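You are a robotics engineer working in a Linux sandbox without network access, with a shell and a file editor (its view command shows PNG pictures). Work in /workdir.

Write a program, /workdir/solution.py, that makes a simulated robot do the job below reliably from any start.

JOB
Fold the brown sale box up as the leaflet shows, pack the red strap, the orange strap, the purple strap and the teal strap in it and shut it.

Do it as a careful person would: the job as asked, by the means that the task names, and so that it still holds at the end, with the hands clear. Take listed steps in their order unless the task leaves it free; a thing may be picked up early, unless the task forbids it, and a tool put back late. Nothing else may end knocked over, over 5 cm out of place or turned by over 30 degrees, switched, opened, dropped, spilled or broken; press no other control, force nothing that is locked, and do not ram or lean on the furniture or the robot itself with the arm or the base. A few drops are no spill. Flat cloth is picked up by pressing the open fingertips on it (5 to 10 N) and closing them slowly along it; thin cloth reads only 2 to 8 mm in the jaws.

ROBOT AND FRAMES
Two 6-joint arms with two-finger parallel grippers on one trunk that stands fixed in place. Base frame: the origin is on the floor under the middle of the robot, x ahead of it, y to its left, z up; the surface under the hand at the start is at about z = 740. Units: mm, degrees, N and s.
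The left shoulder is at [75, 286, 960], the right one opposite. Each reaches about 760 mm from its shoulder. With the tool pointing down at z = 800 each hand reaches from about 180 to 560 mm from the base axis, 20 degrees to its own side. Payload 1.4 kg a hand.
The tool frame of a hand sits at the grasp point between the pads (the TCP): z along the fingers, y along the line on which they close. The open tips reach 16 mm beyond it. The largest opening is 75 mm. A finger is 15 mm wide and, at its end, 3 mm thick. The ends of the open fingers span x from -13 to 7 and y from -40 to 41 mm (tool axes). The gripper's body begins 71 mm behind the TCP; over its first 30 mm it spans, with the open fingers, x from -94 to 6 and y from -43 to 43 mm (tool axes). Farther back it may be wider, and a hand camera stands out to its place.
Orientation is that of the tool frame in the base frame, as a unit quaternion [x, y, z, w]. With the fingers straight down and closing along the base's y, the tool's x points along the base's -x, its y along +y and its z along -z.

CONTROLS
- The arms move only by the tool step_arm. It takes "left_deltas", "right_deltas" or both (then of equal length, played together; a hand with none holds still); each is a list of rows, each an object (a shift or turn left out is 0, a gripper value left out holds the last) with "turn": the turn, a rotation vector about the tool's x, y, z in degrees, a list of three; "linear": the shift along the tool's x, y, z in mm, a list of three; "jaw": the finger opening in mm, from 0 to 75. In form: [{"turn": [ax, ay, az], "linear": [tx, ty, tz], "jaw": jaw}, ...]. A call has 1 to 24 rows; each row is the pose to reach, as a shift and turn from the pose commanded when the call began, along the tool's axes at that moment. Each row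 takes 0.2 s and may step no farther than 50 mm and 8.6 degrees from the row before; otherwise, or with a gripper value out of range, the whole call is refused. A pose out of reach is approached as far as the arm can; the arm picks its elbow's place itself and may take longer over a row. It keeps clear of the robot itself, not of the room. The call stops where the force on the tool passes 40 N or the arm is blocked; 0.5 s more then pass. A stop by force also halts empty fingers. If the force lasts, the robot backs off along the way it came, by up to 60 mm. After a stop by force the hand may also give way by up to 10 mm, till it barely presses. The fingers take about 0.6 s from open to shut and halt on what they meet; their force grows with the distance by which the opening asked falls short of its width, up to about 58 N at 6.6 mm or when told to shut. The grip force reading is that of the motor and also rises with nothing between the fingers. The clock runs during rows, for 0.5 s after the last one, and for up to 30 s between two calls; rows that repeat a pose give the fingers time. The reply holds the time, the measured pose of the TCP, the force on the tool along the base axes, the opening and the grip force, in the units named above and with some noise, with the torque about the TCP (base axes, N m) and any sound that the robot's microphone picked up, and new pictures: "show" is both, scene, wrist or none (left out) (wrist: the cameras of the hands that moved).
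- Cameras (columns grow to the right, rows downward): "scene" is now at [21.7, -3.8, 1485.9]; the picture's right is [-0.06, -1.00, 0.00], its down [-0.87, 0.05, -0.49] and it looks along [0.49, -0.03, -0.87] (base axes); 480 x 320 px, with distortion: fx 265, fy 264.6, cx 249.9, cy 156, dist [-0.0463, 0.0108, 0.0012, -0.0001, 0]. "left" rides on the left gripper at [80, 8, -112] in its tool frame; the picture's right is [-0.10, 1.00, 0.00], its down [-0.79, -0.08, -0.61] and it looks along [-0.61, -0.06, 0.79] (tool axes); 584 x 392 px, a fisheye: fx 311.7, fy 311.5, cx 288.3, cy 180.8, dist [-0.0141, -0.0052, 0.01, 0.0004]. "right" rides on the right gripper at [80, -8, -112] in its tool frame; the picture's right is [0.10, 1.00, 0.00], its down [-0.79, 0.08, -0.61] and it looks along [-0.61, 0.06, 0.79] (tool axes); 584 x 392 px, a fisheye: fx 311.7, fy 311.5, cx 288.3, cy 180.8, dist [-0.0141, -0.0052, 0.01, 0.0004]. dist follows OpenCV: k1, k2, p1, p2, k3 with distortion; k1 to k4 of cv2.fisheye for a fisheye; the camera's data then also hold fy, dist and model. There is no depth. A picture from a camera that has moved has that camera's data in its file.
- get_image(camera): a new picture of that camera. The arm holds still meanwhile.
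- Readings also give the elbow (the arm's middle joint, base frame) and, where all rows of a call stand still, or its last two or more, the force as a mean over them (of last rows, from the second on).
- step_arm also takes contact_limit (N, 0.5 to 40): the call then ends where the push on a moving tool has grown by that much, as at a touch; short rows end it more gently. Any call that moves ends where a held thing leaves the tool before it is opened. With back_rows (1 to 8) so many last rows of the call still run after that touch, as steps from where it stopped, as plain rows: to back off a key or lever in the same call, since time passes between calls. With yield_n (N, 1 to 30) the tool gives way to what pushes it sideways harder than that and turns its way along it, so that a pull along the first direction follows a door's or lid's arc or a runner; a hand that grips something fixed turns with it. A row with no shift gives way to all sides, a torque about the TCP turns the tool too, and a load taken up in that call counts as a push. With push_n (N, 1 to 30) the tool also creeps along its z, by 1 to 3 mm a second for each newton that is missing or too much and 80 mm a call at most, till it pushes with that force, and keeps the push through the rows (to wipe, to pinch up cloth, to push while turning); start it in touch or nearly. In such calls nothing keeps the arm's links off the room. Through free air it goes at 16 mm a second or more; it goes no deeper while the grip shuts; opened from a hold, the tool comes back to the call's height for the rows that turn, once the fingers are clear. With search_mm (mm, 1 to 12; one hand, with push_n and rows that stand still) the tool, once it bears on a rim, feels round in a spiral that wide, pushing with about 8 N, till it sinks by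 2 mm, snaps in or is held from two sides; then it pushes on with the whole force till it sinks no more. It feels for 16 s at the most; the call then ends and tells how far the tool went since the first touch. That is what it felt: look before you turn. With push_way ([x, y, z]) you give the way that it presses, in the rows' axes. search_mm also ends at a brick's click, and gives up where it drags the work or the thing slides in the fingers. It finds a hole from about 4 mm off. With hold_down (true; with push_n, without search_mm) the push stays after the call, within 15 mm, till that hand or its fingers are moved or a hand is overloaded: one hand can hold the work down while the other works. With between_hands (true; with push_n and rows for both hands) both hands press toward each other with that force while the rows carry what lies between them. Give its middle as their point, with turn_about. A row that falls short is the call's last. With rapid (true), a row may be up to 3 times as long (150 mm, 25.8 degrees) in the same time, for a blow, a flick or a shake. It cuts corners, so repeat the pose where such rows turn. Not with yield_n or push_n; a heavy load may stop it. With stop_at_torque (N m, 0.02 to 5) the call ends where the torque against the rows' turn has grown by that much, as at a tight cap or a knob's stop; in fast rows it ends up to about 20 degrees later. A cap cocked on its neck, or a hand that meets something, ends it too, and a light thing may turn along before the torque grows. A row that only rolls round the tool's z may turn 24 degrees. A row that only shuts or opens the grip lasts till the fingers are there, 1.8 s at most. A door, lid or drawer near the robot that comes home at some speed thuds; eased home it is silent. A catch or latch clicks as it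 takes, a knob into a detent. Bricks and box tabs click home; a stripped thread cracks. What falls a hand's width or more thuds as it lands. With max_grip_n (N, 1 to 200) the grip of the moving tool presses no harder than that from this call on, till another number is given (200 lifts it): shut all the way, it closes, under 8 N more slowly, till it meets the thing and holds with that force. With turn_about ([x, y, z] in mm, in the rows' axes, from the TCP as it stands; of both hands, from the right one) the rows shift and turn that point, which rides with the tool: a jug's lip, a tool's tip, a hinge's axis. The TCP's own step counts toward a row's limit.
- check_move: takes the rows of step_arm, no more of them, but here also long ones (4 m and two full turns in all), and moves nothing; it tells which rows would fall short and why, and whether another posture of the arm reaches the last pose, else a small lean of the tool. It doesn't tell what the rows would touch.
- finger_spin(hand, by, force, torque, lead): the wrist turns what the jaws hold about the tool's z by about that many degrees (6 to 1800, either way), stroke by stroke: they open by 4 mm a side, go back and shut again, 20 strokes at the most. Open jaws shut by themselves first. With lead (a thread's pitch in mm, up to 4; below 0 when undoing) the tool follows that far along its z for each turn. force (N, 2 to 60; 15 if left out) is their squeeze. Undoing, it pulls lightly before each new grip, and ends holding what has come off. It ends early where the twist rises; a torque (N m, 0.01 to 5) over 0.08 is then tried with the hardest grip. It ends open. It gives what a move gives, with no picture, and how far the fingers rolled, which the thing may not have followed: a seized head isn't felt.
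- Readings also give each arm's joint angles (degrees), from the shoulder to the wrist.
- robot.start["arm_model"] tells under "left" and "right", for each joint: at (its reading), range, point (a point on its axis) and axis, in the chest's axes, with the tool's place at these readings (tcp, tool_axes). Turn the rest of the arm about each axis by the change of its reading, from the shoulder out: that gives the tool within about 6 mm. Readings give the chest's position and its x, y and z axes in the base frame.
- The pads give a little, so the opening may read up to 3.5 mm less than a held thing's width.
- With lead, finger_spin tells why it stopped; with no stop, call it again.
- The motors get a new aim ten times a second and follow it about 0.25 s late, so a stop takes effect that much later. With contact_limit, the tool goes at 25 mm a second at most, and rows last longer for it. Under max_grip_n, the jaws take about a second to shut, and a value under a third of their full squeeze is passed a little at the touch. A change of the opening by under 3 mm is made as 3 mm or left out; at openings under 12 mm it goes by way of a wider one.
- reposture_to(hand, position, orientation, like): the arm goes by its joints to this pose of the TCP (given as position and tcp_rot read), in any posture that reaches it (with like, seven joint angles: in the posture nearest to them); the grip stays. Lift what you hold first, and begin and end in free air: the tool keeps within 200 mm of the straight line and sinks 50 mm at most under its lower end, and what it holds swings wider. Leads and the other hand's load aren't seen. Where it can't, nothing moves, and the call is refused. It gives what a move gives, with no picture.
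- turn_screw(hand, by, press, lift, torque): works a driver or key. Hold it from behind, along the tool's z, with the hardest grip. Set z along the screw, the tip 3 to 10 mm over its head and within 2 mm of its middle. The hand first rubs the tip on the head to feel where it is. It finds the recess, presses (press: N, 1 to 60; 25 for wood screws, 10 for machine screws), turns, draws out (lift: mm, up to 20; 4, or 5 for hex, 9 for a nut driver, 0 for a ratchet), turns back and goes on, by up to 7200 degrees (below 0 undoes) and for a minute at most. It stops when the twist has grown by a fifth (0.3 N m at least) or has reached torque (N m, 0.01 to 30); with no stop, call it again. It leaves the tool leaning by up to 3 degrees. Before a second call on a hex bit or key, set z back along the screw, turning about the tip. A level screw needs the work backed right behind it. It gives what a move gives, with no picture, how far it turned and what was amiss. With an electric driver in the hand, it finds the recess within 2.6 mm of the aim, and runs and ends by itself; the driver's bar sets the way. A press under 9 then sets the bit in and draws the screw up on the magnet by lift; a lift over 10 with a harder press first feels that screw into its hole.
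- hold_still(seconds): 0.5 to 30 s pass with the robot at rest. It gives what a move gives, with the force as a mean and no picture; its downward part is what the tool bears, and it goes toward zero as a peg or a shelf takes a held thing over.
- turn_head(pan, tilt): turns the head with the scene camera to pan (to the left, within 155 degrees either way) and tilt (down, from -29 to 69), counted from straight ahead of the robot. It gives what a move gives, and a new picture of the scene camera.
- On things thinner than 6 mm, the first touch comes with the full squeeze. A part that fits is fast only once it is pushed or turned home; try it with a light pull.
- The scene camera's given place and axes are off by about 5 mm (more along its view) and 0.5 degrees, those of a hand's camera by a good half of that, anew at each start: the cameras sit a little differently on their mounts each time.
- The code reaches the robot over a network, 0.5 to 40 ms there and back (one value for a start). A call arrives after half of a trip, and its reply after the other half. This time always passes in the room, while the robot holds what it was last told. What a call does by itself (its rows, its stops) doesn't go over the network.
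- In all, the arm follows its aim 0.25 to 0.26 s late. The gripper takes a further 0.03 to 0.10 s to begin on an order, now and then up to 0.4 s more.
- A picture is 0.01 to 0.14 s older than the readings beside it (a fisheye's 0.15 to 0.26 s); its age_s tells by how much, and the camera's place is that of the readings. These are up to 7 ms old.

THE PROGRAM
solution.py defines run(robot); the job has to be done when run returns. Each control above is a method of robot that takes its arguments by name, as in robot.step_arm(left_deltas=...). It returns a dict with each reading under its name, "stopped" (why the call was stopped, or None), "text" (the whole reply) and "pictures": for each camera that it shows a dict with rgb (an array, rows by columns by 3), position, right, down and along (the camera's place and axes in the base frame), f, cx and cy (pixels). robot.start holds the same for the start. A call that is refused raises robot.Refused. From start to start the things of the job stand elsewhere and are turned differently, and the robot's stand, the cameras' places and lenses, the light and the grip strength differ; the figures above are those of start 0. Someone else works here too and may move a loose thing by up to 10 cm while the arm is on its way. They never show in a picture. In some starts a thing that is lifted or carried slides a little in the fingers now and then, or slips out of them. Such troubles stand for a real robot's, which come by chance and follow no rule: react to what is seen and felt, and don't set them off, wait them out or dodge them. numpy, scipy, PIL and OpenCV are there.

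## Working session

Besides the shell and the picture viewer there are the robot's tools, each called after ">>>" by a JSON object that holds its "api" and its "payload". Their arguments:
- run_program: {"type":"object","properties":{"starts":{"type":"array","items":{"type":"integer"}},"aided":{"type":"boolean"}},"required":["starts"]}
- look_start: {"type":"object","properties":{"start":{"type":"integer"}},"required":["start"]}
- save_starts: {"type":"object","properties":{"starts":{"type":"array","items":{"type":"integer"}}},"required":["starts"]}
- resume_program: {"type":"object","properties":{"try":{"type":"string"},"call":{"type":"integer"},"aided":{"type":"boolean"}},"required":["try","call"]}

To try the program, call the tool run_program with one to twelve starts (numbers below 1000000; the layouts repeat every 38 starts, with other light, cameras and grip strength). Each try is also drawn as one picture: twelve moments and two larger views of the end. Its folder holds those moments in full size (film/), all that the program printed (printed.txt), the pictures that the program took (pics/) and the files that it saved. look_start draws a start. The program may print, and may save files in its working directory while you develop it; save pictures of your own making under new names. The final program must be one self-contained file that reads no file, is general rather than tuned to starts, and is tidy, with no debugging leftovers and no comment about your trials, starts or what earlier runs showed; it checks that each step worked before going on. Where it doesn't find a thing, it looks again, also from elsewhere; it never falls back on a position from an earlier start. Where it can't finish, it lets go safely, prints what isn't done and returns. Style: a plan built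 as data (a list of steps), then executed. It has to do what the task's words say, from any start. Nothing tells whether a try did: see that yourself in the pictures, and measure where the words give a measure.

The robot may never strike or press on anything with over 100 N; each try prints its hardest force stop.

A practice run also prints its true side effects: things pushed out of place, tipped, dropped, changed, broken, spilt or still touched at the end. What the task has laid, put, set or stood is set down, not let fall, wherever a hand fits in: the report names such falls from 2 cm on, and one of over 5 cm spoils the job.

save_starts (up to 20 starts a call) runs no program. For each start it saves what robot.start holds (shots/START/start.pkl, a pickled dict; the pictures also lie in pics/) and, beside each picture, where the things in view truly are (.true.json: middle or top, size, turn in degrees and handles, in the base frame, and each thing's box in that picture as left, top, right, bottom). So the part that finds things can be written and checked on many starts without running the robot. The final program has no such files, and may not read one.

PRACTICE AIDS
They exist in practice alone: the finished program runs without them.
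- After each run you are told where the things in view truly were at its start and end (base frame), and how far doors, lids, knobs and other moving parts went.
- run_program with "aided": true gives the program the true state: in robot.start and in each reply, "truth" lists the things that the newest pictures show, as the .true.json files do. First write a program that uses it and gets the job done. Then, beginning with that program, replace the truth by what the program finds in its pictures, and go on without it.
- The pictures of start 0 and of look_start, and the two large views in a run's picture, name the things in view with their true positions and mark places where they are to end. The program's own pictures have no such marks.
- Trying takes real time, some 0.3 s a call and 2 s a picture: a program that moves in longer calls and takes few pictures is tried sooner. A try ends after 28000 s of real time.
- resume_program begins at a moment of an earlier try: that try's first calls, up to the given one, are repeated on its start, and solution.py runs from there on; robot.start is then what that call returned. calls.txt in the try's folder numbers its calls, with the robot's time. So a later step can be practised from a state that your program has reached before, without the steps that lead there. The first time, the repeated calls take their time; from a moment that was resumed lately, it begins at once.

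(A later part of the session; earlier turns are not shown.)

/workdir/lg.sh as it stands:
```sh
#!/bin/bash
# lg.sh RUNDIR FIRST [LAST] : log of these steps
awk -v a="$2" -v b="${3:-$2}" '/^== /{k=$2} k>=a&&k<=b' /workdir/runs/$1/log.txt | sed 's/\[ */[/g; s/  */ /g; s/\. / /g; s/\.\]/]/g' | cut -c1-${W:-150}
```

```bash
cd /workdir && W=260 ./lg.sh 129_start37 12 | head -150
```

```text
== 12 roll the front wall over the ears and lock it | call 288 t512 
 v0 l 0.91 box [392.4 -136.2 -3.5] err [-0.6 -4.2 -0.5] | off: T 15(1) I 0(15)
 295 l d[-2.7 4.3 -4.1] F[-2 2 23] w75 g0 
 v1 r 0.86 box [390.9 -134.3 -3.2] err [-2.1 -2.3 -0.2] | off: T 15(1) I 0(15)
 300 r d[0.1 -4.1 -1.9] F[3 -3 -1] w0 g14 I 27 T 10 F 82 FE- 88 FE+ 89 S- 84
 301 r d[-0.3 -1.1 0.6] F[-1 -0 2] w0 g13 I 20 T 6
 302 r d[-2.6 0.8 -3.2] F[3 -4 -1] w0 g13 F 90 FE- 91 FE+ 90
 303 r d[-2.6 -2.6 -5.8] F[0 -7 4] w0 g13 T 11 FE- 99 FE+ 104
 304 r d[-2.3 -5.7 -4.4] F[2 -10 10] w0 g13 I 24 T 16 F 92 FE- 112 FE+ 129
 305 r d[-0.7 -2.3 -0.4] F[0 -1 -1] w0 g13 I 19 T 5 F 87 FE- 96 FE+ 89
 306 r d[0.6 -1.7 -2.4] F[3 -4 -1] w0 g13 T 8 F 91 FE+ 92
 307 r d[0.3 -2.4 -4.6] F[1 -7 5] w0 g14 I 29 T 15 FE- 106 FE+ 112 S+ 85
 308 r d[0.5 -4.8 -3.8] F[2 -8 9] w0 g13 I 31 T 24 F 93 FE- 119 FE+ 131
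 309 r d[0.5 -6 1.3] F[1 -7 11] w0 g13 I 29 T 58 FE- 121 FE+ 133 S- 83
 310 r d[0.4 -0 -0.9] F[-4 2 1] w0 g14 I 18 T 27 F 52 FE- 96 FE+ 87
 311 r d[-1.8 3.2 0.5] F[1 -2 -0] w57 g0 T 29 F 85 FE+ 89
 312 r d[-1.8 -1.3 -6.3] F[3 -3 0] w53 g0 I 22 T 38 F 91 FE+ 93
 313 r d[-1.5 -3.7 -5.4] F[2 -2 1] w49 g0 I 26 T 46 FE+ 96
 314 r d[-1.3 -6.1 -2.7] F[2 -2 4] w45 g0 I 32 T 54 FE- 98 FE+ 99
 315 r d[-0.9 -7 3.9] F[-0 -3 5] w41 g0 I 37 T 55 S+ 84
 316 r d[-1.3 -6.3 8.3] F[-3 -3 11] w36 g0 I 48 FE+ 97
 317 r d[-2.3 0 2 ] F[-1 -1 6] w33 g1 I 74 T 60 FE- 93 FE+ 93 S- 86 S+ 86
 318 r d[-3.8 -1 0.1] F[-2 -1 3] w26 g1 I 92 T 65 F 88 FE- 90 FE+ 90
 319 r d[-3.1 3.4 1.6] F[2 2 -1] w8 g43 I 112 T 68 F 90 S- 88 S+ 88
 322 r d[-3.6 -0 5.6] F[0 -0 16] w8 g42 
 326 r d[-3.7 0.2 2.8] F[-1 -1 13] w9 g8 
 330 r d[-3.4 -0.3 2.4] F[0 -1 13] w9 g8 
 331 r d[-2 5 5.6] F[0 1 -1] w30 g0 I 99 T 59 F 88
 332 r d[0.8 3.5 0.6] F[0 0 -1] w74 g0 I 66 T 39 F 52 FE+ 87
 v2 r 0.52/0.76 box [389.3 -133.1 -3.4] err [-3.7 -0.1 -0.4] F 48(52) | off: T 90(39) I 90(66) S- 93(87)
Trouble in "roll the front wall over the ears and lock it": the front wall has sprung back
 v3 s 0.96/0.97 box [394.9 -134 -3.5] err [1.9 -1 0.5] T 90(39) I 43(66) S+ 89(87) FE+ 42(87) S- 69(87) FE- 109(89) 
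 v4 l 0.64 box [393.8 -137.7 -3.4] err [0.8 -4.7 0.6] | off: T 90(39) I 43(66) FE+ 43(87) S- 70(87) FE- 109(89)
 345 l d[-2.3 3.1 -0.8] F[0 1 19] w75 g0 S+ 87
 348 r d[-1 2.8 -0.1] F[4 2 -0] w0 g22 F 39
 349 r d[-0.4 1.7 0.6] F[1 -1 -1] w0 g22 F 41
 v5 r 0.76/0.76 box [394.7 -138.5 -3.2] err [1.7 -5.5 0.8] FE- 95(89) | off: F 47(41) T 90(39) I 43(66) FE+ 45(87) S- 79(87)
 353 r d[-4 0.4 -1.5] F[-3 -1 0] w0 g24 S- 92
 354 r d[-0.4 2.3 0.4] F[1 -1 -1] w0 g23 S- 87
 v6 r 0.88/0.79 box [393 -137.4 -3.5] err [0 -4.4 0.5] S- 89(87) | off: F 47(41) T 90(39) I 43(66) FE+ 45(87) FE- 95(89)
 v7 l 0.95 box [393.4 -136.6 -3.6] err [0.4 -3.6 -0.6] | off: F 47(41) T 90(39) I 43(66) FE+ 45(87) FE- 95(89)
 360 l d[-3.2 6 -4.5] F[-1 0 22] w75 g0 
 v8 r 0.79/0.96 box [394.1 -136.3 -3.6] err [1.1 -3.3 -0.6] F 40(41) T 92(39) I 8(66) | off: FE+ 45(87) FE- 95(89)
 364 r d[-2.3 1.6 5.5] F[3 -3 1] w56 g0 F 51
 365 r d[-1.5 -9.9 2.6] F[2 -8 8] w53 g0 F 57
 366 r d[-1.5 -9.7 5.1] F[1 -8 9] w48 g0 F 64
 367 r d[-2.1 -19.3 -1.6] F[1 -6 7] w45 g0 I 71 T 42 F 52
 368 r d[-1.9 -18.4 2.2] F[-3 -5 7] w42 g2 I 75 T 44 F 57 FE- 93 FE+ 94
 369 r d[-2 -17.4 7.4] F[-1 -6 13] w36 g8 I 86 T 36 F 62 FE- 97 FE+ 98 S- 90 S+ 90
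 370 r d[-2.1 -12.1 18 ] F[-1 -4 18] w36 g13 I 93 T 28 F 68 FE- 103 FE+ 103 S- 92 S+ 92
 371 r d[-1.8 -4.5 29.1] F[-3 -8 23] w35 g20 I 99 T 22 F 70
Trouble in "roll the front wall over the ears and lock it": the inner wall does not go down
 v9 s 0.99/0.98 box [395.2 -134.6 -3.6] err [1.2 -1.6 0.4] F 49(52) T 54(39) I 58(66) | off: FE+ 45(87)
 v10 l 0.99 box [394.3 -136.3 -3.7] err [0.3 -3.3 0.3] | off: T 51(39) I 54(66) FE+ 45(87)
 384 l d[-4.9 5.3 -4.1] F[-2 3 22] w75 g0 
 v11 r 0.73/0.94 box [394.5 -132.8 -3.4] err [0.5 0.2 0.6] F 48(52) T 50(39) I 57(66) | off: FE+ 46(87)
 388 r d[-3 5.8 0.2] F[5 -4 -2] w57 g0 F 56
 389 r d[-3.6 -2.3 -10.5] F[3 -2 -2] w53 g0 F 62
 390 r d[-3.4 -4.2 -11.3] F[3 -1 0] w49 g0 I 69 T 41 F 68
 391 r d[-3.9 -5.4 -9.1] F[1 -1 1] w45 g0 I 73 T 42 F 74 FE- 101 FE+ 92
 392 r d[-3.5 -6.4 -5.7] F[-1 -1 -0] w41 g0 I 77 F 77 FE+ 88 S- 92
 !! stop 393 stopped in row 5 (right hand): the held thing left the tool; the commanded 
 396 r d[-4.1 -5.1 -0.1] F[-3 -2 7] w36 g10 I 97 T 25 F 82
 397 r d[-3.8 -2.5 10.9] F[-2 -4 13] w36 g12 I 104 T 18 F 84
 398 r d[-3.5 5 19.6] F[1 -1 17] w33 g20 I 116 T 9 F 88
Trouble in "roll the front wall over the ears and lock it": the inner wall does not go down
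 v12 s 1.00/0.99 box [395.8 -133.4 -3.5] err [1.8 -1.4 -0.5] F 45(52) T 57(22) I 35(64) | off: FE+ 46(87)
 v13 l 0.82 box [395 -134.6 -3.6] err [1 -2.6 -0.6] | off: F 45(52) T 55(22) I 32(64) FE+ 46(87)
 410 l d[-4.7 7.4 -5.6] F[-0 -0 22] w75 g0 
 v14 r 0.82/0.96 box [395.5 -133.4 -3.4] err [1.5 -1.4 -0.4] F 47(52) T 51(22) I 39(64) | off: FE+ 46(87)
 414 r d[-3.3 5.8 1.1] F[2 -1 -1] w57 g0 T 28 F 55
 415 r d[-3.1 -4.8 -9.3] F[2 -3 -1] w52 g2 I 74 F 57
 416 r d[-3.6 -8.3 -14.5] F[3 -3 0] w49 g2 I 87 T 24 F 54
 417 r d[-3.3 -10.1 -13.6] F[4 -1 -0] w46 g14 I 102 T 16 F 58 FE+ 92
 418 r d[-3.4 -8 -9.7] F[-1 -1 -0] w44 g21 I 111 T 9 F 64 FE- 96 FE+ 96 S- 90 S+ 90
 419 r d[-3.6 -4.1 -4.8] F[-2 -4 5] w44 g20 F 70 FE- 102 FE+ 102 S- 92 S+ 92
 420 r d[-3.4 -1.4 3.6] F[-1 -5 10] w45 g25 F 71
 421 r d[-3.2 5.4 10.8] F[-1 -3 11] w46 g24 I 108 T 13 F 72
 422 r d[-2.1 5.3 12.5] F[2 1 5] w46 g46 I 109 F 71 FE- 99 FE+ 100
 423 r d[-2.9 2 12.4] F[-4 -2 4] w46 g19 I 106 T 14
 424 r d[-2.9 2.1 12.3] F[-3 -3 5] w47 g9 I 104 T 18
 425 r d[-4 2.2 7.1] F[-1 0 16] w46 g5 I 102 T 20
 426 r d[-3 5.4 3.6] F[-1 2 -2] w45 g40 I 108 T 13 FE- 95 FE+ 96
 427 r d[-3.7 2.6 3.4] F[-3 -2 1] w45 g20 FE+ 89 S+ 91
 428 r d[-4 2.5 3.3] F[-4 -1 1] w45 g9 I 104 T 17
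 429 r d[-4.1 2.5 7.1] F[-1 1 17] w45 g9 
 430 r d[-2.8 5.3 3.5] F[-1 2 -1] w44 g54 I 110 T 12 FE- 93
 431 r d[-4 2.5 2.9] F[-3 -2 0] w45 g20 I 108 T 14
 432 r d[-3.9 2.4 2.9] F[-3 -2 -0] w45 g10 I 105 T 17
 433 r d[-3.8 2 6.8] F[-0 0 15] w45 g9 
 434 r d[-3 2.4 8.5] F[-1 0 2] w45 g21 I 107 T 15
 !! stop 435 stopped in row 4 (left hand): the force on the tool passed its limit at 91 l [398.5, -97.7, 759.4] F[2.8, -1.5, 0.5]
Trouble in "roll the front wall over the ears and lock it": stopped in row 4 (left hand): the force on the tool passed its limit at 91 N (the readings are from after the stop); the commanded pose is now the measured one
 v15 s 1.00/0.99 box [396.6 -132.6 -3.3] err [1.6 -1.6 -0.3] F 44(52) T 56(20) I 37(68) | off: FE+ 46(87)
 v16 l 0.90 box [396.2 -133.2 -3.3] err [1.2 -2.2 -0.3] | off: F 45(52) T 54(20) I 35(68) FE+ 46(87)
 447 l d[-3.1 6 -4.3] F[-3 2 23] w75 g0 
 v17 r 0.77/0.97 box [396.4 -132.4 -3.2] err [1.4 -1.4 -0.2] F 46(52) T 53(20) I 40(68) | off: FE+ 46(87)
 451 r d[-3 5.5 1.1] F[3 -1 -2] w56 g0 T 25 F 56
 !! stop 452 stopped in row 5 (right hand): the held thing left the tool; the commanded 
 455 r d[-4.1 -0.9 -9 ] F[3 -2 -1] w52 g1 box-1+5+0° I 75 T 27
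 456 r d[-3.2 -7.2 -13 ] F[3 -2 0] w48 g1 box-1+5+0° I 90 T 21 F 52
 457 r d[-3 -7.7 -11.8] F[3 -2 -1] w46 g9 box-1+5+0° I 104 T 14 F 56 FE+ 91
 458 r d[-3.3 -5.9 -7.6] F[-2 -1 -0] w45 g21 box-1+5+0° I 113 T 7 F 62 FE- 97 FE+ 97 S- 90 S+ 90
 459 r d[-3.5 -0.8 -2.7] F[-4 -3 6] w45 g22 box-1+5+0° F 68 FE- 105 FE+ 104 S- 92 S+ 92
 460 r d[-3.1 1.9 5.5] F[-3 -3 10] w46 g26 box-1+5+0° I 111 T 9
 461 r d[-3.2 8.1 12.3] F[-3 -4 13] w46 g26 box-1+5+0° I 106 T 14
Trouble in "roll the front wall over the ears and lock it": the inner wall does not go down
 v18 s 0.99/0.98 box [395.7 -128.1 -3 ] err [1.7 -2.1 -0 ] F 44(52) T 53(15) I 41(68) | off: FE+ 46(87)
 v19 l 0.84 box [395.1 -128 -3.1] err [1.1 -2 -0.1] | off: F 45(52) T 48(15) I 35(68) FE+ 46(87)
 473 l d[-4.8 6.1 -5.6] F[-0 2 22] w75 g0 
 v20 r 0.84/0.99 box [395.3 -126.6 -2.9] err [1.3 0.4 0.1] F 48(52) T 31(15) I 55(68) | off: FE+ 46(87)
 477 r d[-3.7 4.8 1.2] F[4 -2 -1] w57 g1 T 21 F 56
 478 r d[-4.1 -8.3 -8.7] F[0 -4 2] w51 g4 I 80 T 19
 !! stop 479 stopped in row 4 (right hand): the held thing left the tool; the commanded 
 482 r d[-4.1 -6.1 -13.2] F[1 -2 -2] w48 g4 box+0+6+0° I 89 T 24 F 54
 483 r d[-3.9 -6.7 -10.9] F[1 -0 0] w46 g10 box+0+6+0° I 103 T 16 F 59 FE- 97 FE+ 93
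 484 r d[-3.9 -4.4 -6.5] F[-1 -1 0] w44 g20 box+0+6+0° I 116 T 4 F 66 FE- 104 FE+ 100 S- 91 S+ 91
 485 r d[-3.9 -0.9 -2.3] F[-1 -4 5] w44 g25 box+0+6+0° F 69 FE- 106 FE+ 102
 486 r d[-4 2.3 5.1] F[-1 -3 9] w46 g24 box+0+6+0° I 111 T 9 FE+ 99
 487 r d[-3.7 9 12.5] F[-3 -3 14] w46 g23 box+0+6+0° I 106 T 13 F 71 FE+ 97
Trouble in "roll the front wall over the ears and lock it": the inner wall does not go down
 v21 s 0.99/0.99 box [395.1 -123 -2.7] err [1.1 -2 0.3] F 44(52) T 56(15) I 32(68) | off: FE+ 46(87)
 v22 l 0.83 box [394.7 -122.9 -2.8] err [0.7 -1.9 0.2] | off: F 44(52) T 53(15) I 30(68) FE+ 46(87)
 499 l d[-3.3 6.8 -5.2] F[-1 1 23] w75 g0 
 v23 r 0.83/0.98 box [394.9 -121.8 -2.5] err [0.9 -0.8 0.5] F 45(52) T 54(15) I 35(68) | off: FE+ 46(87)
 503 r d[-3 5.4 1.4] F[2 -2 -0] w56 g0 T 21 F 57
 504 r d[-3.2 -8.6 -9.6] F[2 -5 1] w51 g4 I 82 T 18 F 55
 !! stop 505 stopped in row 4 (right hand): the held thing left the tool; the commanded 
 508 r d[-4.4 -4.6 -12.2] F[2 -2 -1] w48 g6 box-1+8+1° I 92 T 20
 509 r d[-4.3 -6.3 -10.2] F[1 -0 -0] w46 g11 box-1+8+1° I 106 T 12 F 57 FE+ 92
 510 r d[-4.3 -4.2 -5.5] F[-1 -1 0] w44 g22 box-1+8+1° I 115 T 5 F 63 FE- 110 FE+ 107 S- 91 S+ 91
 511 r d[-4.2 0.7 -1 ] F[-2 -3 7] w45 g25 box-1+8+1° F 67 FE- 114 FE+ 103
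 512 r d[-4.2 4.4 7.3] F[-3 -5 10] w46 g23 box-1+8+1° I 110 T 8 F 70 FE- 116 FE+ 96
 513 r d[-4.2 11.7 14.7] F[-2 -4 14] w47 g28 box-1+8+1° I 106 T 12 FE+ 92 S+ 89
Trouble in "roll the front wall over the ears and lock it": the inner wall does not go down
 v24 s 1.00/0.99 box [394.2 -115.3 -2.2] err [1.2 -2.3 -0.2] F 44(52) T 54(14) I 38(68) | off: FE+ 46(87)
 v25 l 0.84 box [393.9 -114.8 -2.3] err [0.9 -1.8 -0.3] | off: F 45(52) T 50(14) I 33(68) FE+ 46(87)
 526 l d[-4.3 6.9 -5.8] F[-1 2 22] w75 g0 
 v26 r 0.83/0.99 box [393.7 -113.4 -2.2] err [0.7 -0.4 -0.2] F 47(52) T 42(14) I 45(68) | off: FE+ 46(87)
 530 r d[-3.2 4.9 1.6] F[2 -2 -0] w56 g0 T 21 F 57
 !! stop 531 stopped in row 5 (right hand): the held thing left the tool; the commanded 
 534 r d[-4.6 -0.6 -9.2] F[3 -1 -1] w52 g0 box-1+7+0° I 77
 535 r d[-4 -6.4 -13.9] F[6 -2 -3] w48 g11 box-1+7+0° I 95 T 12 F 51
 536 r d[-4.3 -9.8 -14.2] F[-1 -2 -1] w46 g14 box-1+7+0° I 107 T 10
 537 r d[-3.9 -6.6 -9.1] F[-1 -1 -0] w46 g23 box-1+7+0° F 58 FE+ 94
 538 r d[-3.9 -2.6 -4.7] F[-3 -3 4] w46 g22 box-1+7+0° I 109 F 63 FE- 109 FE+ 106 S- 91 S+ 91
 539 r d[-4.1 1.1 4.3] F[-2 -5 9] w46 g25 box-1+7+0° T 12 F 66 FE- 112
 540 r d[-4 7.1 11.4] F[-4 -3 11] w47 g27 box-1+7+0° I 103 T 17 FE+ 103
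Trouble in "roll the front wall over the ears and lock it": the inner wall does not go down
FAILED 12 roll the front wall over the ears and lock it
```

```bash
cd /workdir && sed -n 1,330p src/h_ops.py
```

```text
# Rectangles in the box frame: the flat blank, and where the fingers need the table round it.
BLANK = [((-SIDE_EDGE, -INNER), (SIDE_EDGE, 290)), ((-SIDE, -INNER_EDGE), (SIDE, FLAP_EDGE))]
FINGER_ROOM = [((-25, -260), (45, 0)), ((-25, 0), (25, FLAP_EDGE + 30)), ((-150, 200), (150, 250)), ((-155, -55), (155, -5))]
WALL_ROOM, REACH = 110, 695


def distances(spot):
    return np.linalg.norm(GRID[..., :2] - spot[:2], axis=2)


def from_areas(box, areas, points):
    """How far points on the table are from the nearest of these rectangles."""
    local = apply(inv(box) @ TABLE, points)[..., :2]
    return np.min([np.linalg.norm(local - np.clip(local, low, high), axis=-1) for low, high in areas], 0)


def find_everything(job):
    """Finds the box, the table's edge and the straps, and has each hand learn its errors by the box."""
    world = job.world
    job.robot.turn_head(pan=0, tilt=60)
    overview = job.survey()
    for hand, side in ((job.left, 1), (job.right, -1)):
        centre = (apply(inv(TABLE) @ world.box(), (0, 75 + 110 * side * world.mirror, 0)) + (360, 110 * side, 0)) / 2
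        views = []
        for shift, R in (((-30, 20 * side, 140), tool(0)), ((-20, -20 * side, 100), tool(-80 * side, -60 * side, 15)),
                         ((0, 0, 100), tool(40 * side, -30 * side, 20))):
            job.alone(hand).travel(Aim(centre + shift, R, 75), TABLE)
            views.append(hand.view())
        world.calibrate_mount(views)
        if sum(world.update(view) for view in views) < 2:
            raise Trouble(f'the {hand.name} hand does not see the box where the head saw it')
    straps = np.min([distances(job.strap(colour)) for colour in STRAPS], 0)
    job.edge, job.end, job.bare = world.bare_table(overview, (straps < 55) | (from_areas(world.box(), BLANK, GRID) < 20))
    leftmost = job.end - 475 - 75 * world.mirror  # The wrists need room by the wall, and by what stands on the right.
    job.work = vec(np.clip(job.edge + 85, 397, 420), np.clip(-90 * world.mirror, leftmost - 60, leftmost), 0)


def strap_aim(spot, body, tilt, jaw, up=0, speed=200):
    """The fingers round a strap that lies at this spot, or so much above it."""
    R = tool(body, body, tilt)
    return Aim(spot + (12 + up) * Z + 6 * R[:, 2] + (lowest_corner(R) - 1) * R[:, 0], R, jaw, speed=speed)


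def strap_path(spot, body, tilt):
    return [strap_aim(spot, body, tilt, 75, up) for up in (65, 0)]


def reach_for(hand, spot, tilts):
    """The place, heading and tilt at which the fingers take a strap.  They hold a far one by its near part."""
    out, body = hand.from_shoulder(spot, TABLE) * (1, 1, 0), hand.outward(spot, TABLE)
    spot = spot - unit(out) * max(0, np.linalg.norm(out) - REACH)
    return spot, body, hand.choose(tilts, lambda tilt: strap_path(spot, body, tilt), TABLE)


def sight(job, hand, colour, tilts):
    """Brings the hand over a strap, or short of it if the tool leans much; returns its place as the hand sees it."""
    for _ in range(4):
        spot = job.strap(colour)
        place, body, tilt = reach_for(hand, spot, tilts)
        job.alone(hand).travel(strap_aim(place - max(0, 2 * tilt - 60) * heading(body), body, tilt, 75, 65), TABLE)
        view = hand.view()
        job.world.age(hand.name, hand.q)
        seen, _ = job.world.find_strap(view, colour, close=True), job.straps.pop(colour)
        if seen is not None:
            job.straps[colour] = seen
            if np.linalg.norm(seen - spot) < 25:
                return seen
    raise Trouble(f'the {colour} strap is not where it was')


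def pick(job, hand, colour, tilts, *goal, within=None):
    """Takes a strap by its rim, with the tool leaning outward by the first of the tilts that also suits the goal."""
    tilts = [tilt for tilt in tilts if hand.room(strap_path(*goal, tilt), within) > 0] or tilts
    spot, body, tilt = reach_for(hand, sight(job, hand, colour, tilts), tilts)
    up = max(0, (tilt - 40) / 2)
    hand.go(strap_aim(spot, body, tilt, 75, 24), within=TABLE)
    hand.settle(2)
    del job.straps[colour]
    hand.go(strap_aim(spot, body, tilt, 75, up, 60), strap_aim(spot, body, tilt, 0, up), within=TABLE, rest=7, max_grip_n=20)
    hand.go(strap_aim(spot, body, tilt, 0, 15, speed=80), within=TABLE, rest=1)
    hand.carries = (colour, tilt, spot)
    check_grip(hand)


def check_grip(hand):
    if not 1.5 * STRAP_RADIUS < hand.width < 2.3 * STRAP_RADIUS:
        colour, hand.carries = hand.carries[0], None
        raise Trouble(f'the {colour} strap is not in the fingers')


def carry(hand, spot, body, within=None):
    hand.travel(strap_aim(spot, body, hand.carries[1], 0, 62), within)
    check_grip(hand)


def set_down(hand, spot, body, within=None):
    """Lowers the strap that the hand carries onto the spot, and lets go of it there."""
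    tilt = hand.carries[1]
    hand.go(strap_aim(spot, body, tilt, 0, 28, speed=120), within=within)
    hand.settle(2)
    check_grip(hand)
    hand.go(strap_aim(spot, body, tilt, 0, speed=60), within=within, rest=2)
    hand.carries, jaw = None, hand.width + 11
    hand.go(strap_aim(spot, body, tilt, jaw), within=within)
    hand.go(strap_aim(spot, body, tilt, jaw, 20, speed=80), strap_aim(spot, body, tilt, jaw, 65), within=within)


def clearance(job, points):
    """How far points on the table are from all that the blank sweeps on its way to the work place,
    and from where the fingers need room there."""
    world = job.world
    swept = [from_areas(world.box(x), BLANK, points) for x in np.linspace(world.x[:3], job.work, 8)]
    return np.min(swept + [from_areas(world.box(job.work), FINGER_ROOM, points)], 0)


def free_spot(job, hand, colour):
    """Bare table near a strap, within easy reach, clear of the work and the other straps, with room
    for the gripper's body beyond it."""
    others = np.min([distances(job.strap(other)) for other in STRAPS if other != colour], 0)
    beyond, x, y = np.roll(job.bare, -int(70 / CELL), 0), GRID[..., 0], GRID[..., 1]
    rooms = ((clearance(job, GRID), 60, 42), (others, 90, 65), (job.bare, 50, 32), (beyond, 55, 0),
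             (x - job.edge, 60, 45), (job.end - y, WALL_ROOM + 10, 80), (y + NARROW, 5, 0),
             (230 - np.abs(distances(hand.chain.points[0]) - 370), 110, 0))
    cost = distances(job.strap(colour)) + sum(20 * np.maximum(0, wanted - room) + 200 * np.maximum(0, needed - room)
                                              for room, wanted, needed in rooms)
    return GRID[np.unravel_index(cost.argmin(), cost.shape)]


def make_handy(job, colour, clear=-1):
    """Moves a strap aside if it lies far off, by the wall or by what stands on the right, or not so clear of the work."""
    for _ in range(4):
        put_back(job)
        spot = job.strap(colour)
        hand, cramped = job.nearest(spot), not -NARROW < spot[1] < job.end - WALL_ROOM
        if not cramped and clearance(job, spot) > clear and hand.room(strap_path(spot, hand.outward(spot, TABLE), 16), TABLE) > 5:
            return
        target = free_spot(job, hand, colour)
        if np.linalg.norm(target - spot) < 15:
            return
        tilts = (39, 32, 46, 50, 24, 16, 8, 0) if cramped else (0, 8, 16, 24, 32, 39, 46, 50, -10, -20, -28)
        pick(job, hand, colour, tilts, target, hand.outward(target, TABLE), within=TABLE)
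        carry(hand, target, hand.outward(target, TABLE), TABLE)
        set_down(hand, target, hand.outward(target, TABLE), TABLE)
        seen = job.world.find_strap(hand.view(), colour, close=True)
        if seen is None:
            raise Trouble(f'the {colour} strap is not where it was put')
        job.straps[colour] = seen


def make_room(job):
    put_back(job)
    for colour in STRAPS:
        if clearance(job, job.strap(colour)) < STRAP_RADIUS + 15:
            make_handy(job, colour, STRAP_RADIUS + 15)


def put_back(job):
    """Sets a strap that is still in a hand down where it was taken from."""
    for hand in job.hands:
        if hand.carries:
            spot = hand.carries[2]
            carry(hand, spot, hand.outward(spot, TABLE), TABLE)
            set_down(hand, spot, hand.outward(spot, TABLE), TABLE)


def drift(job):
    """How far the blank's ends are from the work place."""
    ends = [(0, -110, 0), (0, 225, 0)]
    return np.linalg.norm(apply(job.world.box(), ends) - apply(job.world.box(job.work), ends), axis=1).max()


def square_up(job):
    """Slides the box to where both arms reach all round it, with a fingertip of each hand pressed on it."""
    world = job.world
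    for _ in range(5):
        if drift(job) < 13:
            return
        on_table = lambda p, x=None: apply(inv(TABLE) @ world.box(x), p)
        on_lid = max([(x, y, CARD) for y in (255, 225, 195) for x in (0, 30, 60)],
                     key=lambda p: min(on_table(p)[0], max(job.edge + 35, 290)))
        places = {job.hand(FRONT_END): (0, -30, CARD), job.hand(LID_END): on_lid}
        tools = {}
        for hand, place in places.items():
            ends = [on_table(place), on_table(place, job.work)]
            body = hand.outward(np.mean(ends, 0), TABLE)
            tools[hand] = hand.choose([tool(body, body, tilt) for tilt in (0, 8, 16, 24, 32, 40, -10, -20)],
                                      lambda R: [Aim(p + up * Z, R, 0) for p in ends for up in (0, 70)], TABLE)
            hand.travel(Aim(ends[0] + 70 * Z, tools[hand], 0), TABLE)
            job.look(hand)
        steps = np.abs((job.work - world.x[:3]) * (1, 1, 200)).sum() / 12
        slip = np.clip(.3 * (job.work - world.x[:3]), (-10, -10, -.08), (10, 10, .08))
        poses = np.linspace(world.x[:3], job.work + slip, 3 + int(steps))
        paths = {hand: np.array([on_table(place, x) for x in poses]) for hand, place in places.items()}
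        tip = lambda hand, k, up=0, **options: Aim(paths[hand][k] + up * Z, tools[hand], 0, **options)
        together = lambda aims, rest: play({hand: hand.rows(aims(hand), TABLE, rest) for hand in paths})
        together(lambda hand: [tip(hand, 0, 8, speed=100)], 3)
        together(lambda hand: [tip(hand, 0, speed=30), tip(hand, 0, push=-10 * Z)], 2)
        together(lambda hand: [tip(hand, k + 1, push=5 * unit(way) - 10 * Z)
                               for k, way in enumerate(np.diff(paths[hand], axis=0))], 2)
        together(lambda hand: [tip(hand, -1), tip(hand, -1, 70, speed=120)], 3)
        world.x[world.BOX] = job.work
        world.loosen(12, 4)
        for hand in places:
            job.look(hand)
    raise Trouble('the box does not slide into place')


class Bender:
    """Bends a panel up with one hand.  One fingertip pins the card down inside the crease, while the
    other takes the panel by its edge.  The tool rolls about the pin to raise that other finger."""
    PRESS, GRIP = 27, 11

    def __init__(self, hand, name, along, body, roll, held=False):
        _, crease, self.way, _ = PANELS[name]
        self.hand, self.name, self.upright, self.roll, self.held = hand, name, tool(body), roll, held
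        self.crease = vec(*crease, 0) + along * np.abs(np.cross(self.way, Z))
        self.length = max((vec(*corner) - crease) @ self.way[:2] for part in family(name) for corner in PANELS[part][3])
        self.finger = -int(np.sign(self.upright[:, 1] @ self.way))
        self.stand(0)
        leans = [tool(body, body, tilt) for tilt in ((8,) if hand.elbow(self.above(0)) < 62 else (0, -8))]
        self.upright = hand.choose(leans, lambda R: [
            Aim(self.pin, self.rolled(-4) @ self.upright.T @ R, 75, self.finger, -self.PRESS * Z)])

    def stand(self, rest):
        """Puts the pin as far in as the open jaws span, with the panel resting at this angle."""
        self.inside = min(70.5 - self.length * cos(rest) - 2 * (rest > 20), 54)
        self.pin, self.radius = self.crease - self.inside * self.way + CARD * Z, min(self.inside - 14, .72 * self.length)

    def rolled(self, roll):
        return rot(np.cross(self.way, Z), roll) @ self.upright

    def above(self, height, roll=0, out=0, speed=200):
        return Aim(self.pin + height * Z + out * self.way, self.rolled(roll), 75, self.finger, speed=speed)

    def watching(self, steep=False):
        """A low panel's angle shows best from beyond its edge, a steep one's from inside."""
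        ways = [(0, self.inside - 80)] if steep else [(0, 55), (0, 35), (12, 60), (24, 85), (0, 10), (0, -15)]
        aims = [self.above(70, *way) for way in ways]
        return self.hand.choose([aim for aim in aims if self.hand.elbow(aim) > 42] or aims, lambda aim: [aim])

    def pinned(self, roll, jaw, share=1., inward=0, **options):
        return Aim(self.pin, self.rolled(roll), jaw, self.finger, -share * self.PRESS * Z - inward * self.way, **options)

    def on_face(self, angle):
        """A place on the outside of the panel, when that stands at this angle."""
        return self.crease + CARD / 2 * Z + rot(np.cross(self.way, Z), angle) @ (self.radius * self.way - CARD / 2 * Z)

    def outer(self, angle, roll, jaw, up=0, **options):
        return Aim(self.on_face(angle) + up * Z, self.rolled(roll), jaw, -self.finger, **options)

    def pin_at(self):
        return self.hand.tip(self.pinned(0, self.hand.width))

    def span(self, roll, angle):
        """The opening at which the outer finger holds the panel at this angle."""
        if angle < 90 + roll:
            return self.inside * cos(roll) + self.length * cos(angle - roll) + 1.4 * (sin(angle - roll) - sin(roll))
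        return (self.inside * sin(angle) + 1.4 * (1 + cos(angle))) / sin(angle - roll)

    def come_down(self, rest):
        """Straddles the panel and presses the pin down; a flat panel needs the outer finger on the table."""
        self.stand(rest)
        hand, top, out = self.hand, self.length * sin(rest), 6 * (rest > 25)
        roll = np.interp(rest, (10, 14, 20), (-4.3, -1, 0))
        hand.go(self.above(top + 9, roll, out, 80))
        hand.settle(1, 3)
        if out:
            hand.go(self.above(top - 15, roll, out, 80), rest=0)
        if rest > 8:
            hand.go(self.above(6, roll, 0, 80))
            hand.settle()
        hand.go(self.above(0, roll, 0, 30), self.pinned(roll, 75, .85), self.pinned(roll, 75), rest=1)
        if not -13 < self.pin_at()[2] - CARD < 6:
            raise Trouble('the fingertip does not bear on the card')
        return roll

    def pry(self, rest, most):
        """Lifts a low panel by the friction on its edge; returns the roll that it ends at, and the panel's
        angle there, or None if it has slipped off."""
        hand, first, flat = self.hand, self.come_down(rest), rest < 13
        span = self.inside + self.length * cos(rest) - 2
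        if flat:
            hand.go(*[self.pinned(roll, 40, span=span, speed=10) for roll in (first, first, first + 1, 1)], max_grip_n=7)
        else:
            hand.go(self.pinned(first, span - 8, span=span), max_grip_n=self.GRIP)
        if rest < 30:
            self.inside, self.pin[:2] = hand.width + 1.5 - self.length * cos(rest), self.pin_at()[:2]
        angle = lambda roll: roll + asin(sin(rest) + (2 * flat + self.inside * sin(roll)) / self.length)
        reach = hand.choose(range(self.roll, 20, -4), lambda roll: [self.pinned(roll, 45)])
        last = max([roll for roll in range(reach + 1) if angle(roll) <= most], default=0)
        rolls = [roll for roll in (2, 4, 7, *range(10, self.roll, 5)) if roll < last] + [last]
        spans = [min(hand.width, self.span(roll, angle(roll)) - 2) for roll in rolls]
        hand.go(*[self.pinned(roll, spans[-1] - 8, inward=3, span=span, speed=30 if roll < 16 else 50)
                  for roll, span in zip(rolls, spans)], rest=1, max_grip_n=self.GRIP)
        return last, angle(last) if hand.width > spans[-1] - 5 else None

    def close_over(self, roll, most):
        """Shuts the jaws on a panel that stands steep enough to slide on the finger; returns its angle."""
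        reached = min(90 + roll + asin((self.inside * cos(roll) - 7) / self.length), most)
        span = self.span(roll, reached)
        spans = np.linspace(self.hand.width, span, max(2, int((self.hand.width - span) / 3.1) + 1))[1:]
        self.hand.go(*[self.pinned(roll, span) for span in spans], rest=4, max_grip_n=30)
        return reached

    def release(self, roll):
        self.hand.go(*[self.pinned(roll, jaw) for jaw in np.linspace(self.hand.width + 4, 75, 4)],
                     self.pinned(0, 75, .5), self.above(65, 8, speed=120), self.watching(), rest=2)

    def lay_over(self, rest, most, force):
        """Sweeps a steep panel over with the outer fingertip on its face, and presses it down with that tip."""
        self.come_down(rest)
        reaches = [self.on_face(angle) - self.pin for angle in (100, 112, 124, 136, 146, 154)]
        path = [(asin(v[2] / np.linalg.norm(v)), np.linalg.norm(v)) for v in reaches]
        path = [*np.linspace((0, 75), path[0], 6)[1:-1], *path]
        self.hand.go(*[self.pinned(roll, jaw, .9, speed=70) for roll, jaw in path], rest=2, max_grip_n=25)
        roll, jaw = path[-1]
        self.hand.go(*[self.outer(angle, roll, jaw, push=-push * Z)
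                       for angle, roll, push in np.linspace((154, roll, 16), (most, 3, force), 6)[1:]], rest=8, max_grip_n=60)
        self.hand.go(self.outer(142, 3, jaw, speed=60), self.outer(120, 3, (jaw + 75) / 2, speed=100),
                     *[self.outer(angle, 3, 75, up, speed=100) for angle, up in ((95, 0), (65, 0), (65, 40))],
                     self.watching(steep=True), rest=2)

    def push_over(self, rest, most, force):
        """Does the same with shut fingers and no pin, where the other hand holds the box."""
        self.radius = .76 * self.length
        face = lambda angle, out, up: self.on_face(angle) + (2.6 * sin(angle) + out) * self.way + up * Z
        R = self.hand.choose([self.rolled(roll) for roll in (0, 5, 10)], lambda R: [Aim(face(rest, 20, 40), R, 0)])
        shut = lambda angle, out=0, up=0, **options: Aim(face(angle, out, up), R, 0, **options)
```

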